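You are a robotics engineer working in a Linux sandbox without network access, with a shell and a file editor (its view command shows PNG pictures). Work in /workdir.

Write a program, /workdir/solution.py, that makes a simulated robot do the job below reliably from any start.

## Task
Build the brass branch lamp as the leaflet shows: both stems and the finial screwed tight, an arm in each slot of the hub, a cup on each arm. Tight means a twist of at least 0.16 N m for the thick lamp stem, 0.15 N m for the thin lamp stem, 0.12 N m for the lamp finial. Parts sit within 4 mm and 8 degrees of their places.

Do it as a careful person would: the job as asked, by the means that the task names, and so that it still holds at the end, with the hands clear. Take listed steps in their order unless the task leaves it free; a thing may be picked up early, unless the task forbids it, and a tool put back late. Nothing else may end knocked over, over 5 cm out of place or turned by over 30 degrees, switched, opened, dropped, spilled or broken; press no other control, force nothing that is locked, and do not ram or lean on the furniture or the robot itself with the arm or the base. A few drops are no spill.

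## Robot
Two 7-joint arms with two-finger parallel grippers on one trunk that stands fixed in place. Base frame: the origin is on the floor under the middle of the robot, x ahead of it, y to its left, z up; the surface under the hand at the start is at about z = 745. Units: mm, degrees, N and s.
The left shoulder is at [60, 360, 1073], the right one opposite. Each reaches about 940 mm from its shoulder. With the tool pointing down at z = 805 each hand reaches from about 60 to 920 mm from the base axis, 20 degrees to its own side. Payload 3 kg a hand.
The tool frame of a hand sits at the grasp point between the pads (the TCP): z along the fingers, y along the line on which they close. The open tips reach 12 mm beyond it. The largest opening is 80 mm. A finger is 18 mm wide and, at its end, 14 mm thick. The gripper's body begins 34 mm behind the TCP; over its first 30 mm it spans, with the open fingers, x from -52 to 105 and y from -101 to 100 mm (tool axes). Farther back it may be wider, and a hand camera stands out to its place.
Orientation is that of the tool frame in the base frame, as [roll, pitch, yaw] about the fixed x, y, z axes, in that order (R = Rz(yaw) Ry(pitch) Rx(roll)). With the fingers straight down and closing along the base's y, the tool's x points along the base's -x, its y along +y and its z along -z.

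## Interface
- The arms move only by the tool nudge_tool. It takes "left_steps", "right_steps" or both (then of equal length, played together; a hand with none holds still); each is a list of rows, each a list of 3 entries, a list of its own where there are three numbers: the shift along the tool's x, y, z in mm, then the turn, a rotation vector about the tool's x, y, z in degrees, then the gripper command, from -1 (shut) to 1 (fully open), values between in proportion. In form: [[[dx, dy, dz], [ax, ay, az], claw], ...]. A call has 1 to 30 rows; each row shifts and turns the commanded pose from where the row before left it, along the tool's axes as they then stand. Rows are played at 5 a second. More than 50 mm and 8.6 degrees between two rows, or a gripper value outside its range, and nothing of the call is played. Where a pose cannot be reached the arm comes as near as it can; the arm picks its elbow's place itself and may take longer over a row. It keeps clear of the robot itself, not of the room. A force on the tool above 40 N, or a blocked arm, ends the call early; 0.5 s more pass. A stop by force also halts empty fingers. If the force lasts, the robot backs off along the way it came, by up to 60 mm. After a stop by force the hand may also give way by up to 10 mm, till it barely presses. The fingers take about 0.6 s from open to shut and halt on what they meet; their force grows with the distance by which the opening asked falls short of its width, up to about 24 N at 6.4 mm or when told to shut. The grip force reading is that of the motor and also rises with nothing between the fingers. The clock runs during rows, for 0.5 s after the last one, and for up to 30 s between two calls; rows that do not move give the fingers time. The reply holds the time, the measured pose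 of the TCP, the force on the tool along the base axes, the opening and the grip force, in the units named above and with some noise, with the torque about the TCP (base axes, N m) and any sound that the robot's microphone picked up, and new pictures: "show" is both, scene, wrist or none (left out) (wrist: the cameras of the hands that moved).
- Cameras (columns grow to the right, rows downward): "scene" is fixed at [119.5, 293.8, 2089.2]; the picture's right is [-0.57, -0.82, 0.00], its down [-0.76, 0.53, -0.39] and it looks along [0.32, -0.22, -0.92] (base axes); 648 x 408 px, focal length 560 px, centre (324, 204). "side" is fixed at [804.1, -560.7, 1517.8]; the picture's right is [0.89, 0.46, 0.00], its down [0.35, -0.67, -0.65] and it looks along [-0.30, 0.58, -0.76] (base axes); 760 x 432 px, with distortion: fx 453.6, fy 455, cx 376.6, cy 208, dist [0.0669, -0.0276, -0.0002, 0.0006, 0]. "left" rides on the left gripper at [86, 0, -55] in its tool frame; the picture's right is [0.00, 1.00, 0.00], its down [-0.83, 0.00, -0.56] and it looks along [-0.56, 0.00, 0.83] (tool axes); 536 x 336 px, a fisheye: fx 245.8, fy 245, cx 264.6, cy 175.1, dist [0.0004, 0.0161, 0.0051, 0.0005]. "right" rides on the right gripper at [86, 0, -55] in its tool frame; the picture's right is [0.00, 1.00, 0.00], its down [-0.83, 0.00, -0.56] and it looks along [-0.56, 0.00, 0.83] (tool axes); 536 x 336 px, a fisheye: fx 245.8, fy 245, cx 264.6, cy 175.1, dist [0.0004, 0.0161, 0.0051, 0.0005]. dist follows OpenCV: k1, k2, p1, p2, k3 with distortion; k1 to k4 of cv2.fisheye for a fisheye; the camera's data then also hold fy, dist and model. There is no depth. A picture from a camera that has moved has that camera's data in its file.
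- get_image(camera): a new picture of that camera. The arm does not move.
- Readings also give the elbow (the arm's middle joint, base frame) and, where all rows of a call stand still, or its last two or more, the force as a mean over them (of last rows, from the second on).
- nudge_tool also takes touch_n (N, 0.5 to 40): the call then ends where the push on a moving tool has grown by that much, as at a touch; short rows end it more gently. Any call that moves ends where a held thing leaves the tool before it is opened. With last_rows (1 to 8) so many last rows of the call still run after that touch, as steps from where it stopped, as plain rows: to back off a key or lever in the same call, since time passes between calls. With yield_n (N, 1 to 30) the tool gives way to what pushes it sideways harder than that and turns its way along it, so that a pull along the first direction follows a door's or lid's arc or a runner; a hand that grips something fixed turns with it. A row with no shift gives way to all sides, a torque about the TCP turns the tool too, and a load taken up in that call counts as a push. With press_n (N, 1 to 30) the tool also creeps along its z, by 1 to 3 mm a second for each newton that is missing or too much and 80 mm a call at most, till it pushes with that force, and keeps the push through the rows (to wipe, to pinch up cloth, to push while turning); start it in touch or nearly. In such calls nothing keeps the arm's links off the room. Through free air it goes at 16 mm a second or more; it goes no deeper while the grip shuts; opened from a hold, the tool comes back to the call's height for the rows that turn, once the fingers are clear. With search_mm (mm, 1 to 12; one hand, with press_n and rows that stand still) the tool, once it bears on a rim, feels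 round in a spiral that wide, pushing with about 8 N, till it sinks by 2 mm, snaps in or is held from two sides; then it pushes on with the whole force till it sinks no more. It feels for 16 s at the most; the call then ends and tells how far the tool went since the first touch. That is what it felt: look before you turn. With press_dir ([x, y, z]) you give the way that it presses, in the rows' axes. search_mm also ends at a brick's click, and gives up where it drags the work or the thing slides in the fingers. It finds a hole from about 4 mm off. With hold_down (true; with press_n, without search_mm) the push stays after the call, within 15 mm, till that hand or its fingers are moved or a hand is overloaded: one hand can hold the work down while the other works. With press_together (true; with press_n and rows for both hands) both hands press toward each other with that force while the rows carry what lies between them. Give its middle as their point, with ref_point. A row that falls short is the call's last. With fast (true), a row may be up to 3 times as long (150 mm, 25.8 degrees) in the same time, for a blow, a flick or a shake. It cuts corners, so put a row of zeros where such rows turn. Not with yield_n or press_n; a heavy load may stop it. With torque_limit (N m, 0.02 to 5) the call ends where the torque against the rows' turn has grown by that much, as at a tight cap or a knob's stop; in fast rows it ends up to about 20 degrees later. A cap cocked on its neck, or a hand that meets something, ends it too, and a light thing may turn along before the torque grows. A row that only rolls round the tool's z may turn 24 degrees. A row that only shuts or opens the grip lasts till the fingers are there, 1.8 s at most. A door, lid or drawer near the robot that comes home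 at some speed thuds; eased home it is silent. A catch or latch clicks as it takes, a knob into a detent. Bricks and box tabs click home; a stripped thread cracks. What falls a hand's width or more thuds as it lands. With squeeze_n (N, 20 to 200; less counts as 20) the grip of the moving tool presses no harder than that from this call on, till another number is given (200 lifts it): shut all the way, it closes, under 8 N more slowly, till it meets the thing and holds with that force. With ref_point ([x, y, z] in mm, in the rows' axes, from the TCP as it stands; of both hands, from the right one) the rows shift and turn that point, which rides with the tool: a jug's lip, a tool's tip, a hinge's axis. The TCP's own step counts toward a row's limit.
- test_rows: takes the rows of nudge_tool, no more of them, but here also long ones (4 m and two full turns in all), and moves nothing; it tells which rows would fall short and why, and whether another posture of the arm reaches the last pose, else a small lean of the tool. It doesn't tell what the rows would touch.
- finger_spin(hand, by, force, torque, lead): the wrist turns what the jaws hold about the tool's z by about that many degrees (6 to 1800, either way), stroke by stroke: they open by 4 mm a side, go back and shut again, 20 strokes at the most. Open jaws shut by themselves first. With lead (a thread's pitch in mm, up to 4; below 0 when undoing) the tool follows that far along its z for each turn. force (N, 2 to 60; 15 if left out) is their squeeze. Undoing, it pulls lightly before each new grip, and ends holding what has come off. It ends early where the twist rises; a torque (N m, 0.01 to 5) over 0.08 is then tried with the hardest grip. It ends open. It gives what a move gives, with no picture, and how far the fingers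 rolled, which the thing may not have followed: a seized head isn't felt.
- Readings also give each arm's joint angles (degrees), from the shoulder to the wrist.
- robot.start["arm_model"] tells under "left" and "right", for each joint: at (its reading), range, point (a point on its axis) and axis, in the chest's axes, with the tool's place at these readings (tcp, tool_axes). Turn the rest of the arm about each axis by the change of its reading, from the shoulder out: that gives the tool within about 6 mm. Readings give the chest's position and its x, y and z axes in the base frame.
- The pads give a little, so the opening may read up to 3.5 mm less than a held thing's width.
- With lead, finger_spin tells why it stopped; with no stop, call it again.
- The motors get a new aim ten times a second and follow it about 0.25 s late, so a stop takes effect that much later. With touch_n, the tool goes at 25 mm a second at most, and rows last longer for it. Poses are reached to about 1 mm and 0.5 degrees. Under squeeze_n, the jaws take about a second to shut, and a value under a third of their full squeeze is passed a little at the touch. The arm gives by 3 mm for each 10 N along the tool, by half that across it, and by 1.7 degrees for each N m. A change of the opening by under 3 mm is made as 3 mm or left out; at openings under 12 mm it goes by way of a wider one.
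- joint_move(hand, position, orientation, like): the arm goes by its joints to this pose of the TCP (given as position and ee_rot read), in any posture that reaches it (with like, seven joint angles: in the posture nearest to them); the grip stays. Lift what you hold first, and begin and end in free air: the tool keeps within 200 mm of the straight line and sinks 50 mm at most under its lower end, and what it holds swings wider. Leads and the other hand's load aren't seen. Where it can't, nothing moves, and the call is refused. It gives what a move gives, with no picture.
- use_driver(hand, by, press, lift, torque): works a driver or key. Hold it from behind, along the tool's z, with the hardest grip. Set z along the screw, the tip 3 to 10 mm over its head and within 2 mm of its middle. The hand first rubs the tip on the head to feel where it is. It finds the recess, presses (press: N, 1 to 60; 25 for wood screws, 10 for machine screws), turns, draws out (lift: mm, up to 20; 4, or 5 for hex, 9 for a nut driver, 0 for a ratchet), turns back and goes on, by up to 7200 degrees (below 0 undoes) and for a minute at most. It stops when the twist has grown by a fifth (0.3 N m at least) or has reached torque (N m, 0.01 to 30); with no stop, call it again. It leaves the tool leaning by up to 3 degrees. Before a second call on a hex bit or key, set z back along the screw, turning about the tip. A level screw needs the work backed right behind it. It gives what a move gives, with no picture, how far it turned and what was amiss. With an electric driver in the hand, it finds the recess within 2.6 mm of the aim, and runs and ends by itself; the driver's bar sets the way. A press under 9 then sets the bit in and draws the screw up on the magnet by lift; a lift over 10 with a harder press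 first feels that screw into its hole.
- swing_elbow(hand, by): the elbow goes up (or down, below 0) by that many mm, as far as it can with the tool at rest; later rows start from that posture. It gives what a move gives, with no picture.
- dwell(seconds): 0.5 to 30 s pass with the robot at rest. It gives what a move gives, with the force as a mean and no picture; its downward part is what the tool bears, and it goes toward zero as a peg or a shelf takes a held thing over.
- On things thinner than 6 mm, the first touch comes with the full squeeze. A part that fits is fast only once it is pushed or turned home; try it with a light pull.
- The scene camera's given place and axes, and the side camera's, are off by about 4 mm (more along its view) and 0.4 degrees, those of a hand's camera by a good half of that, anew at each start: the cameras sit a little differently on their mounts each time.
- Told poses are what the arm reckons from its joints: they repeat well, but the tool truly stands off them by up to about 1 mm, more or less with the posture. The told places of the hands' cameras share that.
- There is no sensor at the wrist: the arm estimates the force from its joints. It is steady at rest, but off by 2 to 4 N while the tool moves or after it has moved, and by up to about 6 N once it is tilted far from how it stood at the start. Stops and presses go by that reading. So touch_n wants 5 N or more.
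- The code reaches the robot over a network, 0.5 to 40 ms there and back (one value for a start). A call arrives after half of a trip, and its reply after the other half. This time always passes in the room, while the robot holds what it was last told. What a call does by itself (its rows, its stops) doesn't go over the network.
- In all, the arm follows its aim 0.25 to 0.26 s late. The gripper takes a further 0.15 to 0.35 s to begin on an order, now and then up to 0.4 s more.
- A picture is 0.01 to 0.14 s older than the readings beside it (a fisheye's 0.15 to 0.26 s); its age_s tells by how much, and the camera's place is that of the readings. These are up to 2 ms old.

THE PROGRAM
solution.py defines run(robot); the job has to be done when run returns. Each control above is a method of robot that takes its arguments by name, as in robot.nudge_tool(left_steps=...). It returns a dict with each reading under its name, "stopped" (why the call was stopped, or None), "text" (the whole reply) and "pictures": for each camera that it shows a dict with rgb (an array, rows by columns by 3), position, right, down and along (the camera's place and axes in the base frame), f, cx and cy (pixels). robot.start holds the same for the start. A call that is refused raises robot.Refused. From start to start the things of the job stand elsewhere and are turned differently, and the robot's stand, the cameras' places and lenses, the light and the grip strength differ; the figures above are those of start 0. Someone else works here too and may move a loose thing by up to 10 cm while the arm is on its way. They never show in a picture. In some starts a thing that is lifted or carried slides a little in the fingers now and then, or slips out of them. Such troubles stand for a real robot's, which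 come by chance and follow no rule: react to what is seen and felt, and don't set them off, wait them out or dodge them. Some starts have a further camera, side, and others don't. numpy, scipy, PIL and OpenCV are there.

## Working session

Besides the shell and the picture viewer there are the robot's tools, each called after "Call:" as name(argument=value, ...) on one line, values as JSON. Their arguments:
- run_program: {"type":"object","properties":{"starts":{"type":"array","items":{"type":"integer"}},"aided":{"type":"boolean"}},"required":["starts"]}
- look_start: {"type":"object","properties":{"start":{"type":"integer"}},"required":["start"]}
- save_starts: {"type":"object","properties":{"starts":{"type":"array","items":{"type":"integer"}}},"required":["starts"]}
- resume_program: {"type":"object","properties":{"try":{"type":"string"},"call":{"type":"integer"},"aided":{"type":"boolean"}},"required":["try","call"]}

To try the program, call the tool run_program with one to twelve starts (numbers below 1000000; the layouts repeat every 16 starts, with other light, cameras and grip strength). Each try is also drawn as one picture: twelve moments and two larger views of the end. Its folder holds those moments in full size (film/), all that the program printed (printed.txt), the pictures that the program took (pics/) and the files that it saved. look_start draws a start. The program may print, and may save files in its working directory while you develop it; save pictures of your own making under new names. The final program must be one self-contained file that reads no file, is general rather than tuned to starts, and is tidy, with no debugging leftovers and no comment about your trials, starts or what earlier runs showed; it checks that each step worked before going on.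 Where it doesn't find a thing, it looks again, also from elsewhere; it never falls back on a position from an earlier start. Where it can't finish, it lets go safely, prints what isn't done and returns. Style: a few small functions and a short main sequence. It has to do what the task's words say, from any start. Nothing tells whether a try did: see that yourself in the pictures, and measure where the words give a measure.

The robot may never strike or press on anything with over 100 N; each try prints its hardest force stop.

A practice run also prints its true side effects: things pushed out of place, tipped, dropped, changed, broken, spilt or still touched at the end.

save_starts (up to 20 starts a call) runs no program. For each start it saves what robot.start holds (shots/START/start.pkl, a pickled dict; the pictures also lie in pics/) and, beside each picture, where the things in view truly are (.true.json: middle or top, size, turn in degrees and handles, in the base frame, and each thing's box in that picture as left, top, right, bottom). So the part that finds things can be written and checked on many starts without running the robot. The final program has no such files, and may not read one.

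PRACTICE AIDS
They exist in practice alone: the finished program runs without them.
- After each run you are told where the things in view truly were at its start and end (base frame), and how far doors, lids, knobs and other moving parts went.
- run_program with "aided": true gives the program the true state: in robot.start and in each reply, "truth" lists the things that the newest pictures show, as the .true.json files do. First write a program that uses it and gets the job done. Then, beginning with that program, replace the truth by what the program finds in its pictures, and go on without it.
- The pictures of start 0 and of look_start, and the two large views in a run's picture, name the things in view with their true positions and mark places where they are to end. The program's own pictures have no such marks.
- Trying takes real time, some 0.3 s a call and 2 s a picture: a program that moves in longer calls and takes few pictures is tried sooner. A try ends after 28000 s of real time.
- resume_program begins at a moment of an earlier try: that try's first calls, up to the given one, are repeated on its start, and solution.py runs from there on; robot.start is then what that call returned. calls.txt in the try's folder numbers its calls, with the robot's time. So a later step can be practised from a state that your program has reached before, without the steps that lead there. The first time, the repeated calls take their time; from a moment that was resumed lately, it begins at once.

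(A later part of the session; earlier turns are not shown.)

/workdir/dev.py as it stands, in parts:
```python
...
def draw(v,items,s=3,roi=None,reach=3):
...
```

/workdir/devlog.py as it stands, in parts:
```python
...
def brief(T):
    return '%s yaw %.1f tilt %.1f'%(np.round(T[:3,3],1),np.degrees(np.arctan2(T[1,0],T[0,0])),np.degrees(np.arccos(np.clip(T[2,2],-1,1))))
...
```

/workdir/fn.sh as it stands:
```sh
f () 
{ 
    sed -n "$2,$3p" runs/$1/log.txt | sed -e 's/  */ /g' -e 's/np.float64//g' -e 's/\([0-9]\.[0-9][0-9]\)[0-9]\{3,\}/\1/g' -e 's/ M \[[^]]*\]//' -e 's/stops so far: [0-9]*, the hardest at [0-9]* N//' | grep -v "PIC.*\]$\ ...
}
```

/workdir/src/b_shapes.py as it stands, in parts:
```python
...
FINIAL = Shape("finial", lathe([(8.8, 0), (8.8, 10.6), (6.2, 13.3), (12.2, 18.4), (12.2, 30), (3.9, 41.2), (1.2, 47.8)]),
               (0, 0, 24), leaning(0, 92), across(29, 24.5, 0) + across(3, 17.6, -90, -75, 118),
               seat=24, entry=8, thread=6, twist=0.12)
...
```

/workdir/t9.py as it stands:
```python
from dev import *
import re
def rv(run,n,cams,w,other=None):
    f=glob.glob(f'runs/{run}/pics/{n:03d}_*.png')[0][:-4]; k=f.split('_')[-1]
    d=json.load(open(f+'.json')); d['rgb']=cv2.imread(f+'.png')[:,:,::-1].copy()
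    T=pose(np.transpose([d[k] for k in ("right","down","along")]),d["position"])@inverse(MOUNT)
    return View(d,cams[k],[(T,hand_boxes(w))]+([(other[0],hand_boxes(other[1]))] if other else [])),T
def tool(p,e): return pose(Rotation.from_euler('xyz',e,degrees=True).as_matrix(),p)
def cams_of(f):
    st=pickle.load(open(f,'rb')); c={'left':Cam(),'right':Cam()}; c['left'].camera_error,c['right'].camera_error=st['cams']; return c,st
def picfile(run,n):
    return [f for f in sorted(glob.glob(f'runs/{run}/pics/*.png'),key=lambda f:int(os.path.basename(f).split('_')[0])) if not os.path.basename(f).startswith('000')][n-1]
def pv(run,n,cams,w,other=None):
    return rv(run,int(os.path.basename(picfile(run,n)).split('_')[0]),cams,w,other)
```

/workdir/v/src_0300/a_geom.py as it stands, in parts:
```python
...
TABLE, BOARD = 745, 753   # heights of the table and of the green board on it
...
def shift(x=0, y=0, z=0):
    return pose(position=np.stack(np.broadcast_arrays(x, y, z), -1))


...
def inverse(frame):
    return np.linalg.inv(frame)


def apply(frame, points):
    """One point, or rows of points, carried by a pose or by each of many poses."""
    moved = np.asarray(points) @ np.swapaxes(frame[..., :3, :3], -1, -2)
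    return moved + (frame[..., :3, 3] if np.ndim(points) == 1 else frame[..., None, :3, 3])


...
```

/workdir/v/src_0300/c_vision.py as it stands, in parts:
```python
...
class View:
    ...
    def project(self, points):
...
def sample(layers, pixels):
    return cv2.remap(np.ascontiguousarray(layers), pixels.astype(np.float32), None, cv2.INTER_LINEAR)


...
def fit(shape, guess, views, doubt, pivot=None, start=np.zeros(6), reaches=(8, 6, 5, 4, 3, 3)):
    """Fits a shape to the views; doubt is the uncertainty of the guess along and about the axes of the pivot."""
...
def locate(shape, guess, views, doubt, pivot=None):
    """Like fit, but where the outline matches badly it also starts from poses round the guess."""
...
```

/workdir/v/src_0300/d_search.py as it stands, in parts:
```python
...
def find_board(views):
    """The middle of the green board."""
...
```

View /workdir/v/a.png

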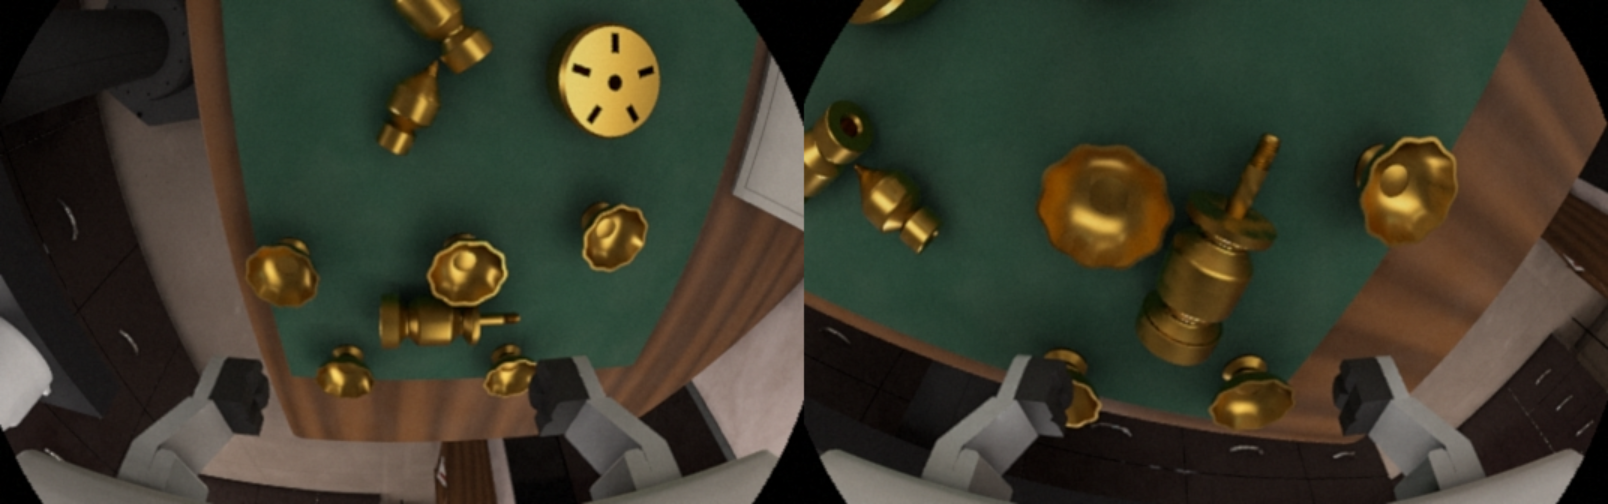

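```bash
cd /workdir && cat mock.py fuzz.py diag.py alldiag.sh
```

```text
"""kinematic mock: vision replaced by truth + noise"""
import sys,os
os.environ['LOGNAME_']=os.environ.get('MLOG','/workdir/v/mock.log')
import dev
from dev import *
dev.time=type('T',(),{'sleep':staticmethod(lambda s:None),'time':staticmethod(time.time)})
rng=np.random.default_rng(0)
SH={s.name:s for s in KIT}
class TP:
    def __init__(s,shape,T): s.shape=shape; s.T=T; s.by={}; s.fixed=False
def layout(n):
    res=pickle.load(open('/workdir/v/res.pkl','rb')); n%=16
    tr=truth(n); bd=[(671,79),(671,79),(671,129),(571,79),(571,79),(571,79),(621,29),(671,79),(621,29),(671,-21),(571,29),(671,29),(571,129),(621,129),(571,79),(621,29)][n]
    if n in res: parts=[TP(SH[k],T) for k,T in res[n][1]]
    else:
        parts=[TP(FOOT,shift(bd[0]+20,bd[1],BOARD))]
        ref=[(k,T) for r in res.values() for k,T in r[1]]
        for t in tr:
            ks=[s for s in KIT if s.name.split()[0] in t['name'].replace('lamp ','').split() and s is not FOOT]
            if not ks: continue
            sh=ks[0]
            if t['tilt']<5 and sh is not ARM: T=turn(Z,t['yaw'])
            elif sh is ARM: T=turn(Z,t['yaw'])@(ARM.rests[0] if t['tilt']<5 else ARM.rests[1] if t['tilt']<20 else ARM.rests[2+len(parts)%2])
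            else: T=turn(Z,t['yaw'])@sh.rests[1]
            c=apply(T,sh.middle); T=shift(*(np.array(t['centre'])-c))@T
            if not(sh is ARM and t['tilt']<5): T=shift(z=BOARD-apply(T,sh.cloud)[:,2].min())@T
            parts.append(TP(sh,T))
    return np.array(bd,float),parts
class Mock:
    class Refused(Exception): pass
    def __init__(s,n):
        s.start=pickle.load(open(f'/workdir/shots/{n%16}/start.pkl','rb')); s.board,s.parts=layout(n)
        s.ch={k:Chain(s.start,k) for k in('left','right')}; s.q={k:c.at.copy() for k,c in s.ch.items()}
        s.aim={k:s.T(k) for k in s.ch}; s.w={k:80. for k in s.ch}; s.t=0; s.hits=[]; s.n=0; s.pics=0; s.hook=None
    def T(s,k): return s.ch[k].forward(s.q[k][None])[0][0]
    def reply(s,stopped=None,**x):
        r=dict(t=s.t,stopped=stopped,text='',pictures={}); s.n+=1
        for k in s.ch:
            T=s.T(k); r.update({k+'_position':T[:3,3].tolist(),k+'_ee_rot':Rotation.from_matrix(T[:3,:3]).as_euler('xyz',degrees=True).round(2).tolist(),k+'_joint angles':s.q[k].tolist(),k+'_grip_width':s.w[k],k+'_force':[0,0,0],k+'_wrist_torque':[0,0,0],k+'_grasp_force':0})
        r.update(x)
        if s.hook: s.hook(s)
        return r
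    def track(s,k,G):
        c=s.ch[k]; q=s.q[k]
        for i in range(4):
            T,p,a=(x[0] for x in c.forward(q[None])); e=np.r_[(G-T)[:3,3]/300,np.radians(rotation_vector(G@inverse(T)))]
            J=np.hstack([np.cross(a,T[:3,3]-p)/300,a]).T
            q=q+np.degrees(J.T@np.linalg.solve(J@J.T+1e-4*np.eye(6),e))
            rg=np.array(s.start['arm_model'][k]['range']); q=np.clip(q,rg[:,0],rg[:,1])
        s.setq(k,q)
    def setq(s,k,q):
        s.q[k]=q; T=s.T(k)
        for p in s.parts:
            if k in p.by and not p.fixed: p.T=T@p.by[k]
            elif k in p.by and p.shape is THICK:
                d=(T@p.by[k]-p.T)[:3,3]*[1,1,0]
                if norm(d)>3:
                    for o in s.parts:
                        if o.fixed or o.shape is FOOT: o.T=shift(*d)@o.T
        o='left' if k=='right' else 'right'
        things=[(p.shape.name,as_balls(apply(p.T,p.shape.cloud[::2]))) for p in s.parts if k not in p.by and norm(p.T[:3,3]-T[:3,3])<380]
        things+=[('fixed',np.vstack([BLOCKS,LEAFLET])+[*s.board,BOARD,0]),('other',np.vstack([s.ch[o].links(s.q[o][None])[0][:-2],hand_balls(s.T(o),s.w[o])[::2]]))]
        allb=np.vstack([b for _,b in things]); L=s.ch[k].links(q[None])
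        if hand_room(T[None],s.w[k],allb,0)[0]<-0.8 or ball_room(L,allb[::3])[0]<0:
            for n,b in things:
                r=min(hand_room(T[None],s.w[k],b,0)[0],ball_room(L,b)[0])
                if r<-0.8 and not(n=='dish' and r>-1.5): s.hits.append((s.n+1,k[0],n,round(float(r),1)))
        z=apply(T,np.vstack([BODY_CORNERS,finger_points(s.w[k],FINGER_CORNERS)]))[:,2].min()
        if z<TABLE-2: s.hits.append((s.n+1,k[0],'floor',round(z-BOARD,1)))
    def claw(s,k,w):
        T=s.T(k)
        for p in s.parts:
            if k in p.by and w>s.w[k]:
                del p.by[k]
        if w<s.w[k]:
            for p in s.parts:
                l=apply(inverse(T)@p.T,p.shape.cloud[norm(p.shape.cloud[:,:2])<(9.5 if p.shape is DISH and s.w[k]<50 else 999)]); l=l[(abs(l[:,0])<9)&(l[:,2]<12)&(l[:,2]>-7)&(abs(l[:,1])<s.w[k]/2+1)]
                if len(l)>2 and np.ptp(l[:,1])>w:
                    if not p.fixed and not p.by and p.T[2,3]<800:
                        rs=turn(box(range(-15,16,1),[0],range(-18,19,1)).astype(float)); ws=np.ptp(apply(rs,l)[...,1],axis=1)+gap(rs,np.eye(4))[1]*(.03 if p.shape in (ARM,THICK,THIN) else .3)
                        c=shift(*l.mean(0)); r=c@rs[ws.argmin()]@inverse(c); l=apply(r,l); r=shift(y=-(l[:,1].max()+l[:,1].min())/2)@r; p.T=T@r@inverse(T)@p.T
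                    w=np.ptp(l[:,1]); p.by[k]=inverse(T)@p.T
        s.w[k]=w
    def nudge_tool(s,left_steps=None,right_steps=None,fast=False,touch_n=None,**x):
        k='left' if left_steps else 'right'; rows=left_steps or right_steps; assert 0<len(rows)<=30
        for d,a,g in rows:
            roll=abs(a[0])+abs(a[1])<.01
            assert norm(d)<=(150 if fast else 50) and norm(a)<=(25.8 if fast else 24 if roll else 8.6) and -1<=g<=1,(d,a,g)
            w=(g+1)*40
            if abs(w-s.w[k])>.1 and not(w<s.w[k] and any(k in p.by for p in s.parts)): s.claw(k,w); s.t+=.6*(norm(d)==0)
            s.aim[k]=s.aim[k]@shift(*d)@turn(np.array(a,float)); s.t+=max(.2,norm(d)/25 if touch_n else 0)
            if norm(d)+norm(a)>0: s.track(k,s.aim[k])
        s.t+=.5; g=gap(s.T(k),s.aim[k])
        if g[0]>2 or g[1]>2: s.hits.append((s.n+1,k[0],'short',np.round(g,1)))
        r=s.reply()
        return r
    def joint_move(s,hand,position,orientation,like):
        G=pose(Rotation.from_euler('xyz',orientation,degrees=True).as_matrix(),position); q0=s.q[hand]; q=np.array(like)
        g=gap(s.ch[hand].forward(q[None])[0][0],G); assert g[0]<60 and g[1]<30,g
        q=s.ch[hand].solve(G[None],q)[0][0]
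        s.t+=.7+max(abs(q-q0).max()/42,norm(G[:3,3]-s.T(hand)[:3,3])/250)
        for qq in np.linspace(q0,q,3+int(abs(q-q0).max()/6))[1:]: s.setq(hand,qq)
        s.track(hand,G); s.aim[hand]=G
        return s.reply()
    def get_image(s,camera): s.t+=.3; s.pics+=1; return s.reply(pictures={camera:None})
    def finger_spin(s,hand,**k):
        s.t+=120; T=s.T(hand); p=min(s.parts,key=lambda p:norm(apply(p.T,p.shape.grasps[0][:3,3])-T[:3,3])); p.fixed=True
        d=shift(z=-p.shape.thread+.5); p.T=d@p.T; s.aim[hand]=d@T; s.track(hand,s.aim[hand]); return s.reply(text='twist rose to the torque',**{'fingers rolled':1100})
    def dwell(s,seconds): s.t+=seconds+.5; return s.reply()
def patch(m):
    dev.twist_of=lambda h:None
    dev.View=lambda p,h,*a:type('V',(),dict(told=np.eye(4),frame=np.eye(4),hand=h))(); dev.find_board=lambda v:m.board; dev.landmarks=lambda b:[]; dev.calibrate=lambda *a:np.zeros((3,6)); dev.Brass=lambda *a:None
    def mounted(p): return p.fixed or p.T[2,3]>800
    dev.search=lambda brass,views,shape,count,*a:[p.T for p in m.parts if p.shape is shape and not p.by and not mounted(p)][:count]
    def fit(shape,guess,views,doubt,pivot=None,*a,**k):
        if shape is SLOTS: return Fit(guess,.9,50-gap(guess,[p for p in m.parts if p.shape is HUB][0].T)[1]%72)
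        sh=shape if isinstance(shape,Shape) else FOOT
        p=min((p for p in m.parts if p.shape is sh),key=lambda p:norm(apply(p.T-guess,sh.middle)))
        if norm(apply(p.T-guess,sh.middle))>15: return Fit(guess,.1,0)
        T=p.T
        if sh is FOOT: T=pose(guess[:3,:3],T[:3,3])
        elif sh is not ARM:
            d=inverse(T)@guess; T=T@turn(Z,np.degrees(np.arctan2(d[1,0],d[0,0])))
        return Fit(T,.9,50)
    dev.fit=dev.locate=fit
if __name__=='__main__':
    for n in map(int,sys.argv[1:]):
        m=Mock(n); patch(m); dev.CALLS[0]=0; dev.log('=========== start',n); t=time.time()
        print('--- start',n,m.board); dev.run(m)
        hits={}
        for h in m.hits: hits[h[:3]]=h[3] if h[2]=='short' else min(hits.get(h[:3],0),h[3])
        print('   sim %.0f s, calls %d, pics %d, real %.0f s'%(m.t,m.n,m.pics,time.time()-t),hits)
"""mock with drops, slides and moved parts"""
import mock,sys,dev,traceback
from mock import *
def free_spot(m,p,near,spread,rg):
    for i in range(400):
        rest=p.shape.rests[rg.integers(len(p.shape.rests))] if spread<90 else None
        T=turn(Z,rg.uniform(0,360))@rest if rest is not None else pose(p.T[:3,:3])
        if p.shape is ARM and abs(T[2,2])>.9: T=turn(Z,rg.uniform(0,360))@ARM.rests[2]
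        xy=near+rg.uniform(-1,1,2)*spread*.7*(1+i/100); c=apply(T,p.shape.middle)
        T=shift(xy[0]-c[0],xy[1]-c[1],BOARD-apply(T,p.shape.cloud)[:,2].min())@T; pts=apply(T,p.shape.cloud)
        o=np.vstack([apply(q.T,q.shape.cloud[::2]) for q in m.parts if q is not p]+[BLOCKS[:,:3]+[*m.board,BOARD]]+[hand_balls(m.T(k),m.w[k])[:,:3] for k in m.ch])
        if (abs(xy-m.board)<(140,380)).all() and cKDTree(o).query(pts)[0].min()>4: return T
    return p.T
for seed in map(int,sys.argv[1:]):
    rg=np.random.default_rng(seed); m=Mock(seed); patch(m); dev.CALLS[0]=0; ev=[]; t=time.time(); dev.log('=========== seed',seed)
    def hook(s):
        held=[p for p in s.parts if len(p.by)==1 and not p.fixed]
        for p in held:
            k=list(p.by)[0]; r=rg.random()
            if r<.012:
                p.by={}; p.T=free_spot(s,p,p.T[:2,3],60,rg); s.w[k]=0.; ev.append((s.n,'drop',p.shape.name)); dev.log('EVENT',ev[-1],brief(p.T))
            elif r<.03 and p.T[2,3]>790 and norm(p.T[:2,3]-s.parts[0].T[:2,3])>130:
                p.by[k]=shift(rg.normal()*2,0,rg.uniform(0,3))@turn(Y,rg.normal()*5)@p.by[k]; p.T=s.T(k)@p.by[k]; ev.append((s.n,'slide',p.shape.name)); dev.log('EVENT',ev[-1])
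        if not held and rg.random()<.006 and s.n>30:
            c=[p for p in s.parts if not p.fixed and p.T[2,3]<790 and p.shape is not FOOT]
            if c: p=c[rg.integers(len(c))]; p.T=free_spot(s,p,apply(p.T,p.shape.middle)[:2],100,rg); ev.append((s.n,'move',p.shape.name)); dev.log('EVENT',ev[-1],brief(p.T))
    m.hook=hook; print('--- seed',seed,flush=True)
    try: dev.run(m)
    except Exception: traceback.print_exc(file=sys.stdout)
    print('  sim %.0f cpu %.0f'%(m.t,time.time()-t),[e for e in ev if e[1]!='slide'],{h[:3]:h[3] for h in sorted(m.hits,key=lambda h:-np.min(h[3]))},flush=True)
"""mock up to the first trouble, then explain"""
import mock,sys,dev,traceback
from mock import *
def which(bench,hand,tool,q,w,without,play=0):
    out=[]
    things=[(p.shape.name+('*' if p in bench.lamp else ''),as_balls(p.cloud)) for p in bench.loose+bench.lamp if p is not without]+[('blocks',BLOCKS+[*bench.board,BOARD,0]),('leaflet',LEAFLET+[*bench.board,BOARD,0]),('other',hand.other.balls())]
    L=hand.chain.links(q[None])
    for n,b in things:
        a,c=hand_room(tool[None],w,b,play)[0],ball_room(L,b)[0]
        if min(a,c)<14: out.append('%s %s%.0f'%(n,'hand' if a<c else 'link',min(a,c)))
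    return out
def stop(bench):
    raise SystemExit
dev.on_trouble=stop
_t=dev.travel
def travel(bench,hand,goal,joints):
    try: _t(bench,hand,goal,joints)
    except Trouble:
        print(' caller',traceback.extract_stack()[-2].name,hand.name,hand.part and hand.part.shape.name,'\n from',brief(hand.pose),hand.joints.round(),which(bench,hand,hand.pose,hand.joints,hand.width,None),'\n to  ',brief(goal),joints.round(),which(bench,hand,goal,joints,hand.width,None),'\n other',brief(hand.other.pose),'lamp',bench.lamp[0].pose[:2,3]); raise
dev.travel=travel
_b=dev.next_pick
def next_pick(bench,shape,least):
    try: return _b(bench,shape,least)
    except Trouble:
        parts=[p for p in bench.loose if p.shape is shape]; hands=bench.hands; earlier=None
        print(' lamp',bench.lamp[0].pose[:2,3],len(bench.lamp),'least',[np.isfinite(v).sum() for v in least.values()],'earlier',earlier is not None)
        for part in parts:
            print(' part',brief(part.pose)); tools,cost,holds,turns=approaches(bench,part,PLAIN)
            for hand in hands:
                q,aw=hand.chain.reach(tools); ok=np.isfinite(aw); w=part.shape.widths[holds]
                r=np.full(len(tools),-99.); r[ok]=bench.room(hand,tools[ok],q[ok],w[ok],bench.obstacles(part))
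                for i in np.argsort(-r)[:2]:
                    if ok[i]: print('   ',hand.name,'hold',holds[i],'least %.0f room %.1f'%(least[hand][holds[i]],r[i]),which(bench,hand,tools[i],q[i],w[i],part,PLAY))
                print('   ',hand.name,'reachable',ok.sum(),'of',len(ok))
        raise
dev.next_pick=next_pick
for n in map(int,sys.argv[1:]):
    t=time.time(); m=Mock(n); patch(m); dev.CALLS[0]=0; print('--- start',n,m.board)
    try: dev.run(m)
    except SystemExit: pass
    print('  sim %.0f cpu %.0f'%(m.t,time.time()-t),{h[:3]:h[3] for h in sorted(m.hits,key=lambda h:-np.min(h[3]))})
export OMP_NUM_THREADS=1 OPENBLAS_NUM_THREADS=1
(MLOG=v/m1.log python3 diag.py ${1:-0 1 2 3 4 5 6 7} > v/o1.txt 2>&1 &  MLOG=v/m2.log python3 diag.py ${2:-8 9 10 11 12 13 14 15} > v/o2.txt 2>&1; wait); cat v/o1.txt v/o2.txt | sed 's/  */ /g' | cut -c1-200
```

```bash
cd /workdir && cat v/f1.txt v/f2.txt | awk '/^--- seed/{s=$0; buf=""} {buf=buf"\n"$0} /^Not done: one/{print buf}' | cut -c1-110 | uniq -c | awk '{$1=$1};1' | head -120
```

```text
1
1 --- seed 0
1 Setback: the dish does not sit right
1 Setback: the finial was not handed over
4 Setback: there is no place for the arm
1 Not done: the hands are not clear, as there is no place for the arm
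1 Not done: one finial is not mounted; one arm is not mounted; one arm is not mounted; one arm is not mounted; o
1
1 --- seed 2
1 Setback: the hub does not sit right
3 Setback: no hand can seat the hub
1 Setback: the hub is not where it was
1 Not done: one hub is not mounted; one thin stem is not mounted; one dish is not mounted; one finial is not mou
1
1 --- seed 3
1 Setback: the finial is not seen in the fingers
2 Setback: the arm has slipped out
1 Setback: the arm has slid in the fingers
1 Setback: the arm does not sit right
1 Setback: the arm was not gripped
1 Setback: the arm has slipped out
1 Not done: one arm is not mounted; one arm is not mounted; one cup is not mounted; one cup is not mounted; one
1
1 --- seed 5
1 Setback: the thick stem has slipped out
1 Setback: the dish is not where it was
1 Setback: the arm is not seen in the fingers
1 Setback: the arm has slid in the fingers
1 Setback: the arm does not sit right
1 Setback: the arm has slid in the fingers
1 Setback: the arm does not sit right
1 Not done: one arm is not mounted; one arm is not mounted; one arm is not mounted; one arm is not mounted; one
1
1 --- seed 6
1 Setback: the thick stem has slid in the fingers
1 Setback: the thin stem is not seen in the fingers
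1 Setback: the arm has slid in the fingers
1 Setback: the arm has slipped out
1 Setback: the cup is not where it was
1 Setback: the cup has slipped out
1 Setback: the cup was not gripped
1 Setback: the cup is not where it was
1 Setback: the cup has slipped out
1 Setback: the cup is not where it was
1 Setback: no hand can seat the cup
1 Not done: one cup is not mounted
1
1 --- seed 7
1 Setback: the thick stem has slipped out
1 Setback: the cup is not where it was
1 Setback: the cup has slipped out
4 Setback: no cup can be taken
1 Setback: the cup was not gripped
1 Not done: one cup is not mounted
1
1 --- seed 13
1 Setback: the finial has slid in the fingers
2 Setback: the arm is not seen in the fingers
2 Setback: the arm has slipped out
1 Setback: the arm was not gripped
2 Setback: the arm has slipped out
1 Setback: the arm is not seen in the fingers
1 Setback: the cup has slipped out
5 Setback: no cup can be taken
1 Not done: one cup is not mounted
1
1 --- seed 14
1 Setback: the hub has slipped out
1 Setback: the finial was not handed over
1 Setback: the arm has slid in the fingers
1 Setback: the arm was not gripped
1 Setback: the arm has slipped out
1 Setback: the cup is not where it was
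2 Setback: the cup has slipped out
1 Setback: the cup has slid in the fingers
2 Setback: no hand can seat the cup
1 Setback: the cup was not gripped
1 Not done: one cup is not mounted; one cup is not mounted; one cup is not mounted; one cup is not mounted
1
1 --- seed 15
1 Setback: the arm has slid in the fingers
1 Setback: the arm is not seen in the fingers
2 Setback: the cup has slipped out
1 Setback: the cup is not where it was
1 Setback: no hand can seat the cup
1 Setback: the cup is not where it was
2 Setback: no hand can seat the cup
1 Not done: one cup is not mounted; one cup is not mounted
1
1 --- seed 17
2 Setback: the lamp is not where it was
1 Setback: the hub has slipped out
2 Setback: no hand can seat the hub
1 Not done: one hub is not mounted; one thin stem is not mounted; one dish is not mounted; one finial is not mou
1
1 --- seed 18
1 Setback: the hub has slipped out
1 Setback: no hand can seat the hub
1 Setback: the hub is not where it was
3 Setback: the arm has slipped out
1 Setback: the arm is not seen in the fingers
1 Setback: the cup has slid in the fingers
3 Setback: the cup was not gripped
2 Setback: no cup can be taken
1 Not done: one cup is not mounted
1
1 --- seed 21
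1 Setback: the thick stem has slid in the fingers
1 Setback: the thick stem was not handed over
1 Setback: the hub has slipped out
1 Setback: no hand can seat the hub
1 Setback: the hub has slipped out
1 Setback: the hub is not where it was
1 Setback: the hub has slid in the fingers
1 Not done: one hub is not mounted; one thin stem is not mounted; one dish is not mounted; one finial is not mou
1
1 --- seed 22
1 Setback: the arm is not where it was
1 Setback: the arm has slipped out
1 Setback: the arm has slid in the fingers
```

```bash
cd /workdir && for r in 028_start0 028_start1 028_start2; do echo == $r; grep -v "^    #\|travel" runs/$r/log.txt | grep -A5 "^handover" | sed 's/  */ /g' | awk '/^handover/{printf "\n%s %s %s %s c%s |",$2,$3,$4,$5,$7} /^ hold/{printf " %s s%s",$2,$4; i=index($0,"change"); printf " %s",substr($0,i+7)} /middle-truth/{i=index($0,"middle-truth"); j=index($0,"true yaw"); printf " err%s;",substr($0,i+12,j-i-13)} /width/{printf " w%s/%s",$2,$4}'; echo; done | cut -c1-230
```

```text
== 028_start0

left to hold 0 c6.6 | thick ssupport [-0.6 0. 0.9] [0.6 1.6 0.9] err [-0.4 -0.9 0.5]; w33.6/33.8 thick ssupport [-0.1 -0.1 1.4] [-0.8 1.5 1. ] err [-0.8 -1.1 1.1];
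left to hold 0 c6.8 | thin ssupport [0.2 0.1 0.3] [ 0.4 1.5 -0.1] err [-0.2 -0.2 1.2]; w21.4/22.0 thin ssupport [ 0.3 -0.5 0.9] [0.1 0.7 0.1] err [-0.2 -0.8 1.2];
right to hold 0 c10.6 | finial s0.64 [-1.5 -0.3 1.5] [-0.6 -0.1 -0.8] err [ 0.1 -0.1 0.5]; w24.1/24.5 finial s0.72 [-0.6 1. 1.1] [ 0.3 0. -0.2]
left to hold 2 c12.0 | arm s0.59 [-1.5 -0.4 0.6] [ 0.6 -0.4 0.1] err [0.6 0.7 1.3]; w3.8/4.2 arm s0.82 [ 0.3 -0.3 0.3] [ 0.5 -0.8 -0.9] err [0.4 0.2 1.1];
left to hold 10 c16.1 | arm s0.81 [0.1 0.5 0.8] [-0.4 1.5 0.1] err [ 1.3 -0.4 0.2]; w4.0/4.2 arm s0.80 [-1.1 -0.8 1.2] [-0.1 0.8 -0.1] err [0.1 0.5 1. ];
right to hold 2 c5.6 | arm s0.74 [-0.5 0.5 3.1] [ 0.2 -0.3 0.1] err [-0.8 2. 2. ]; w4.0/4.2 arm s0.81 [-2.7 0.9 3.3] [-0.4 -0.2 -0.5] err [ 1. -1. 1.4];
left to hold 37 c30.7 | arm s0.79 [ 3.8 0.6 -0.3] [-0.8 2.8 -0.8] err [2.5 1.6 0.4]; w17.4/17.5 arm s0.70 [ 0.4 -0.6 -1.5] [-1.4 1.9 -2.1] err [ 0.9 1.3 -0.4];
right to hold 10 c20.3 | arm s0.67 [-0.4 -0. -0.1] [0.8 0. 0.8] err [0.6 1.4 0.7]; w4.0/4.2 arm s0.76 [ 0.5 0.2 -0.9] [ 0. -0.3 0. ] err [0.9 2. 0.2];
left to hold 2 c7.7 | arm s0.70 [-0.3 -0.2 0.8] [0. 0.5 0.8] err [ 0.8 0.7 -0.4]; w4.0/4.2 arm s0.76 [ 0.2 -1.1 0.2] [0.3 0.9 0.6] err [1. 0.9 0.2];
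left to hold 10 c18.4 | arm s0.81 [-0.2 0.7 0.5] [-0.2 1.3 0.5] err [ 1.3 -0.8 -0.5]; w4.0/4.2 arm s0.76 [-0.4 -0.7 1. ] [-0. 0.2 -0.3] err [ 0.4 -0.6 -0. ];
right to hold 1 c7.9 | arm s0.74 [-1.8 0.6 2.3] [0.3 0.6 0.2] err [-0.8 1.1 2.4]; w4.0/4.2 arm s0.84 [-1.8 0.2 3.4] [-0.7 0.3 0.4] err [ 0.6 -0.7 1. ];
== 028_start1

right to hold 0 c6.7 | thick ssupport [-0.1 -0.2 -0.4] [ 0.4 -0.4 1.1] err [-0.2 1.7 1.1]; w33.7/33.8 thick ssupport [-0.6 0.7 1.8] [-0.8 -1.1 -0.5] err [0. 1.3 1.4];
right to hold 0 c7.1 | thin ssupport [ 3.7 0.3 -1.2] [-0.1 -1. 0.6] err [-0.6 -0.3 1.2]; w21.4/22.0 thin ssupport [-1.6 1. 0.6] [0.8 1.7 0.9] err [-1.1 0.3 1.6];
right to hold 0 c10.1 | finial s0.61 [ 4. 0.7 -3.4] [-0. -9.5 -2.3] err [-0.3 -1.5 -2.5];
right to hold 0 c10.6 | finial s0.66 [ 3.5 0.2 -1.7] [-0.1 -9.8 -1.8] err [-0.3 -1.8 -1.8];
right to hold 0 c9.6 | finial s0.64 [ 3.9 0.2 -2.6] [ 0. -9.4 -1.9] err [-0.3 -1.1 -1.8];
right to hold 0 c9.6 |
right to hold 0 c10.3 | finial s0.60 [ 0.6 -0.2 0.4] [-0.3 -9.1 0. ] err [-0.8 1.6 2.1]; w24.1/24.5 finial s0.81 [-0.6 0.8 0.4] [ 0.6 -0.6 -0.1] err [-0.7 1.2 1.8];
right to hold 1 c9.2 | arm s0.78 [-1.6 1.7 0.4] [2.1 1.8 1.3] err [0.6 0.4 0.6]; w3.7/4.2 arm s0.80 [0.9 0.5 0.8] [-0.1 -0.3 -1.2] err [ 1.4 -0. 0.6];
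left to hold 2 c9.6 | arm s0.72 [-0.1 1.5 0.1] [ 4.5 -0.7 -0. ] err [-1.1 0.1 -0.3]; w4.1/4.2 arm s0.83 [-0.3 0.4 0.1] [-0.1 0.2 0.3] err [-0.6 0.6 0.7];
left to hold 23 c21.0 | arm s0.83 [ 1. -0.1 -0.5] [ 0. -2.5 0.4] err [0.6 0.2 0.3]; w9.2/9.5 arm s0.74 [0.6 1. 0.4] [-0.7 -0.8 -1.3] err [ 0.2 -0.7 -1.8];
right to hold 2 c9.0 | arm s0.63 [-1.1 -1.2 0.5] [0.6 0.6 1.3] err [-0.2 0.4 0.7]; w4.1/4.2
left to hold 21 c31.2 | arm s0.80 [ 1.2 0. -2.5] [-0.1 -1.7 0.2] err [-0.2 0. 3.7];
right to hold 11 c16.4 | arm s0.81 [-0.7 0.2 1.1] [0.3 2.8 0.5] err [0.2 0.4 1.1]; w4.1/4.2 arm s0.89 [-1.3 1. 0.3] [-0.2 1.1 -0.4] err [-0.5 -0.2 0.5];
left to hold 2 c6.4 | arm s0.83 [ 0.6 -0.5 0.5] [ 0.1 -0.4 0.4] err [-0.2 0.9 0.7]; w4.1/4.2 arm s0.77 [0.8 0.7 0.6] [0.2 0.7 0.6] err [-0.1 0.5 0.6];
left to hold 20 c20.8 | arm s0.82 [-0. 1.3 -0.5] [ 4.9 -0.1 0.3] err [-0.2 0. 0.9]; w9.5/9.5 arm s0.75 [ 0.4 0.8 -0.8] [ 0.5 -1.2 0.5] err [0.1 1.1 1.8];
right to hold 1 c11.5 | arm s0.73 [ 0.1 -0.4 0.6] [-0.3 2.5 0. ] err [-0. 0.5 1.8]; w4.1/4.2 arm s0.85 [ 0.4 -0.1 1.1] [ 0.2 -0. 1.1] err [-0.2 -0.3 0.6];
== 028_start2

right to hold 0 c8.0 | thick ssupport [-0.2 0.4 1.1] [-0.4 -0.9 -0.2] err [-0. -0.2 0. ]; w33.3/33.8 thick ssupport [0.2 0.1 0.6] [-0.1 -0.3 0.1] err [-0.3 -0.1 -0.6];
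right to hold 0 c6.7 | thin ssupport [0.4 0.2 0.3] [-0.3 0.8 0.2] err [-0.9 0.7 0.7]; w21.3/22.0 thin ssupport [-0.3 -0.4 1.7] [-0.3 -0.2 0.4] err [-0.7 0.3 -0. ];
left to hold 0 c9.8 | finial s0.52 [ 0.3 -0.2 0.8] [0.2 0.8 0.4] err [-0.6 -0.6 -0.5]; w23.9/24.5 finial s0.69 [-0.5 0.4 0.7] [-0.6 0.3 0. ] err [-0.5 -0.1 -0.2];
right to hold 21 c18.9 | arm s0.90 [ 2.1 -0.5 -1.1] [1. 0. 0.6] err [ 0.9 -1. 2. ]; w9.1/9.5 arm s0.78 [ 2.3 0.8 -2.9] [0.6 1.6 0.8] err [ 0.7 1.2 -0.5];
left to hold 2 c10.8 | arm s0.61 [-0.9 -1. 1. ] [-0.4 -0.2 -0.3] err [0.9 0.4 0.1]; w4.1/4.2 arm s0.82 [ 0.4 -0. -0.8] [-0. -1. 0.5] err [-0.3 -0.6 0.8];
left to hold 21 c18.5 | arm s0.90 [0.2 0.1 0.2] [0.4 0.3 0. ] err [-0.5 0. 0.6]; w9.2/9.5 arm s0.90 [ 0.8 0.3 -0.1] [ 0.1 -0.5 -0.2] err [-0.1 -0.1 -0.2];
right to hold 2 c9.8 | arm s0.61 [-1.4 -0.5 0.3] [ 0. 1.4 -0. ] err [-0.3 0.3 0.8]; w4.1/4.2 arm s0.87 [-0.1 0.2 0.3] [ 0.3 -0.4 -0.1] err [-0.5 0.1 0.7];
left to hold 21 c31.5 | arm s0.89 [ 1.1 -0.6 0.5] [0.1 0.3 0.1] err [0.3 0.4 1.1]; w9.1/9.5 arm s0.87 [ 1.4 0.3 -1.6] [0.2 0.2 0.2] err [-0.2 -0.9 -0.8];
right to hold 0 c30.9 | arm s0.73 [-1.8 -0.7 1.2] [ 0.1 0.7 -0.2] err [-0.2 0. 0.3]; w4.1/4.2 arm s0.79 [-0.2 0. -0.2] [-0.1 -0.8 0.4] err [-0.4 -0. 0.8];
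```

```bash
cd /workdir && . ./fn.sh; f 028_start1 500 700 | grep -v "^ #\|survey\|peek" | cut -c1-150
```

```text
 dish [648.7 79.9 928.6] yaw -167.2 tilt 1.4 | middle-truth [ 0.4 -0.3 -0.4] true yaw 67.0 tilt 1
CHECKPOINT call 222 lamp 5
fetch finial [648.3 80. 953. ] yaw -168.0 tilt 0.0 direct [array([1.4]), array([1.5])]
pick finial right hold 1 cost 25.3 [623.3 -92.3 766.2] yaw -35.6 tilt 92.0
 see support 0.86 moved ((0.71), (0.29))
 finial [622.6 -92.2 766.2] yaw -36.0 tilt 92.0 | middle-truth [0.3 0.9 0.4] true yaw 67.0 tilt 92
 short 2.4 low True
 width 17.3 nominal 17.6
 hold finial support 0.74 41 change [-0.4 0.2 0.1] [0.4 7.9 1.5]
 finial [621.8 -92.3 801.6] yaw -34.3 tilt 99.9 | middle-truth [ 0.1 1. -2.6] true yaw 67.0 tilt 92
handover right to hold 0 cost 10.1 [560. -70. 990.] yaw 120.0 tilt 0.0
 hold finial support 0.61 40 change [ 4. 0.7 -3.4] [-0. -9.5 -2.3]
 finial [560.6 -71.7 985.9] yaw 120.1 tilt 9.7 | middle-truth [-0.3 -1.5 -2.5] true yaw -51.0 tilt 8
put down [ 649.9 -122. 766.2] yaw -0.0 tilt 92.0 50.29
pick finial right hold 1 cost 26.7 [ 649.9 -122. 766.2] yaw -0.0 tilt 92.0
 see support 0.83 moved ((3.16), (0.72))
 finial [ 646.8 -121.3 766.2] yaw -0.8 tilt 92.1 | middle-truth [-0.1 1. 0.4] true yaw 102.0 tilt 92
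 short 2.2 low True
 width 17.3 nominal 17.6
 hold finial support 0.75 42 change [-0.3 0.2 -0.3] [0.7 8.3 1.6]
 finial [ 645.9 -121.9 802.1] yaw 2.5 tilt 100.4 | middle-truth [ 0.4 1. -2.2] true yaw 102.0 tilt 92
handover right to hold 0 cost 10.6 [560. -70. 990.] yaw 120.0 tilt 0.0
 hold finial support 0.66 54 change [ 3.5 0.2 -1.7] [-0.1 -9.8 -1.8]
 finial [560.3 -71. 986.7] yaw 120.4 tilt 9.9 | middle-truth [-0.3 -1.8 -1.8] true yaw -51.0 tilt 8
put down [ 649.9 -122. 766.2] yaw -0.0 tilt 92.0 50.27
pick finial right hold 1 cost 26.7 [ 649.9 -122. 766.2] yaw -0.0 tilt 92.0
 see support 0.82 moved ((2.63), (0.19))
 finial [ 647.2 -122.1 766.2] yaw -0.1 tilt 92.1 | middle-truth [0.4 1. 0.4] true yaw 103.0 tilt 92
 short 2.3 low True
 width 17.3 nominal 17.6
 hold finial support 0.70 37 change [-0.4 0.5 0.1] [0.3 7.7 1.7]
 finial [ 646.6 -123. 799.4] yaw 1.1 tilt 99.7 | middle-truth [ 0.1 0.9 -2.6] true yaw 102.0 tilt 92
handover right to hold 0 cost 9.6 [560. -70. 990.] yaw 120.0 tilt 0.0
 hold finial support 0.64 49 change [ 3.9 0.2 -2.6] [ 0. -9.4 -1.9]
 finial [560.3 -71.4 985.6] yaw 120.3 tilt 9.6 | middle-truth [-0.3 -1.1 -1.8] true yaw -51.0 tilt 8
put down [ 649.9 -122. 766.2] yaw -0.0 tilt 92.0 50.27
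pick finial right hold 1 cost 26.7 [ 649.9 -122. 766.2] yaw -0.0 tilt 92.0
 see support 0.83 moved ((3.27), (0.67))
 finial [ 646.6 -121.6 766.2] yaw -0.7 tilt 92.1 | middle-truth [-0.2 0.7 0.4] true yaw 102.0 tilt 92
 short 2.3 low True
 width 17.3 nominal 17.6
 hold finial support 0.76 44 change [-0.3 0.1 -0.2] [0.3 8.8 1.8]
 finial [ 645.7 -122.6 800.4] yaw 0.5 tilt 100.9 | middle-truth [ 0.3 1.4 -3.1] true yaw 103.0 tilt 92
handover right to hold 0 cost 9.6 [560. -70. 990.] yaw 120.0 tilt 0.0
TROUBLE the right arm has met something
board [670. 78.]
fetch finial [647.5 81.1 953. ] yaw -168.0 tilt 0.0 direct [array([1.4]), array([1.5])]
pick finial right hold 1 cost 27.1 [ 570.8 -159.7 766.1] yaw 172.3 tilt 92.0
 see support 0.87 moved ((0.84), (0.65))
 finial [ 571.5 -159.3 766.1] yaw 171.4 tilt 92.1 | middle-truth [1.2 1.1 0.2] true yaw -96.0 tilt 92
```

```bash
cd /workdir && python3 - <<'E'
from t9 import *
cams,st=cams_of('runs/028_start1/state222.pkl')
v,T=pv('028_start1',81,cams,17.3)
H=tool([643.7,-122.4,800.4],[-179.9,-2.1,-0.6])
P=H@inverse(FINIAL.grasps[1]@shift(z=-0.7))
print(brief(P))
r0=fit(FINIAL,P,[v],[.3,0.3,.5,.3,.3,.3],H); r=locate(FINIAL,P,[v],[1,0.6,2.5,2,4,1.5],H); r1=fit(FINIAL,P,[v],[1,0.6,2.5,2,4,1.5],H)
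for x in (r0,r1,r): print(x.support,x.merit,brief(x.pose))
c=apply(P,FINIAL.middle)
cv2.imwrite('v/a.png',np.hstack([draw(v,[(FINIAL,Q)],7,(c,260)) for Q in (P,r0.pose,r.pose)]))
E
```

```text
[ 646.7 -122.4  799.8] yaw 2.1 tilt 92.1
0.46774193548387094 8 [ 646.6 -122.5  800.2] yaw 2.1 tilt 92.1
0.47619047619047616 9 [ 646.6 -122.6  800.7] yaw 1.5 tilt 94.0
0.7619047619047619 45 [ 646.4 -122.7  801. ] yaw 0.7 tilt 101.5
```

View /workdir/v/a.png

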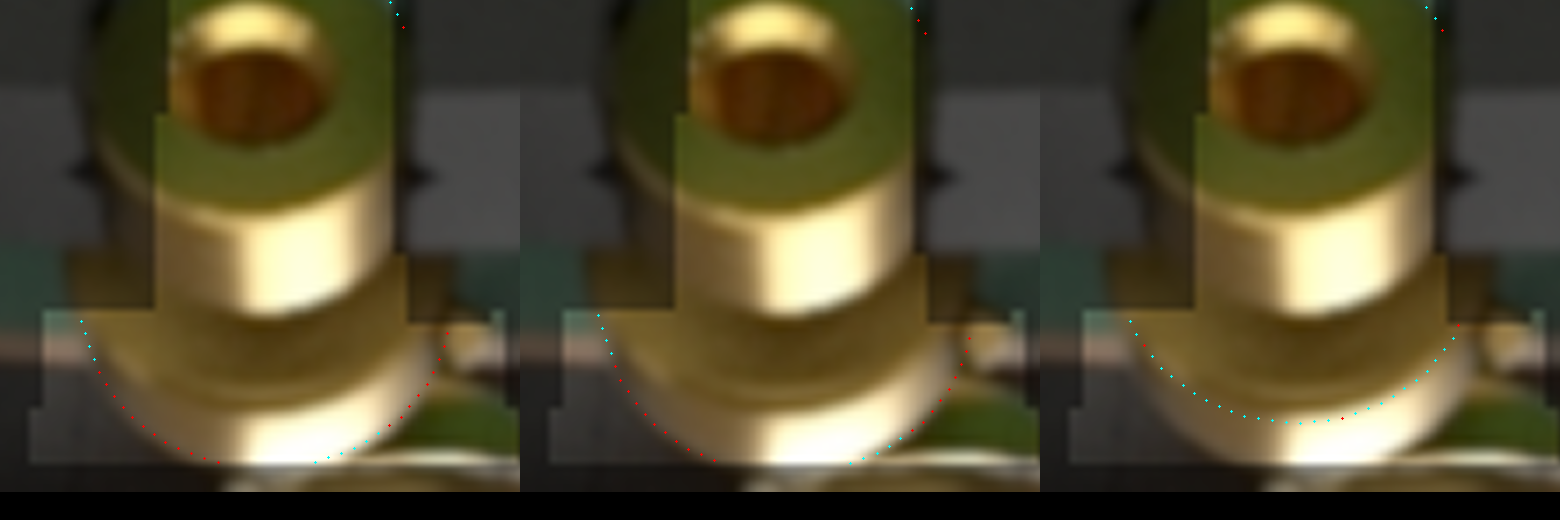

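```bash
cd /workdir && cp -r src v/src_0420 && cat ed.py && python3 - <<'E'
from t9 import *
# bias of the board estimate: plain argmax against the middle of the plateau
import re
true={0:(671,79),1:(671,79),2:(671,129),7:(671,79)}
def cover_of(views):
    xs, ys = np.arange(200, 1100, 2.0), np.arange(-700, 800, 2.0)
    grid = np.stack(np.broadcast_arrays(xs[:, None], ys, BOARD), -1)
    votes = np.zeros(grid.shape[:2], np.float32)
    for view in views:
        red, green, blue = cv2.split(view.layers[..., :3])
        votes += sample(np.float32(np.where((green > 1.25 * red + 3) & (green > 1.1 * blue), 1, -1) * view.open), view.project(grid))
    return grid,cv2.blur(np.clip(votes, -1, 1), (401, 161), borderType=cv2.BORDER_CONSTANT)
for s in (0,1,2):
    run=f'028_start{s}'; cams,st=cams_of(sorted(glob.glob(f'runs/{run}/state*.pkl'))[0])
    vs=[pv(run,n,cams,80)[0] for n in (1,2,3,4,7,8,9,10)]
    g,c=cover_of(vs)
    print(s,find_board(vs)-true[s],[g[c>c.max()-e].mean(0)[:2]-true[s] for e in (.003,.01,.03)])
E
```

```text
def sub(f,a,b,n=1):
    f='/workdir/src/'+f; s=open(f).read(); assert s.count(a)>=1,(f,a); open(f,'w').write(s.replace(a,b) if n==0 else s.replace(a,b,n))
def cut(f,a,b,new):
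    f='/workdir/src/'+f; s=open(f).read(); i=s.index(a); j=s.index(b,i) if b else len(s); open(f,'w').write(s[:i]+new+s[j:])
0 [-5. -1.] [array([-2.,  0.]), array([-2.,  0.]), array([-2.04, -0.72])]
1 [-1. -1.] [array([0.13, 1.78]), array([0.12, 1.79]), array([0.53, 3.56])]
2 [-1. -3.] [array([-1., -1.]), array([-0.76, -0.44]), array([-0.42, -1.86])]
```

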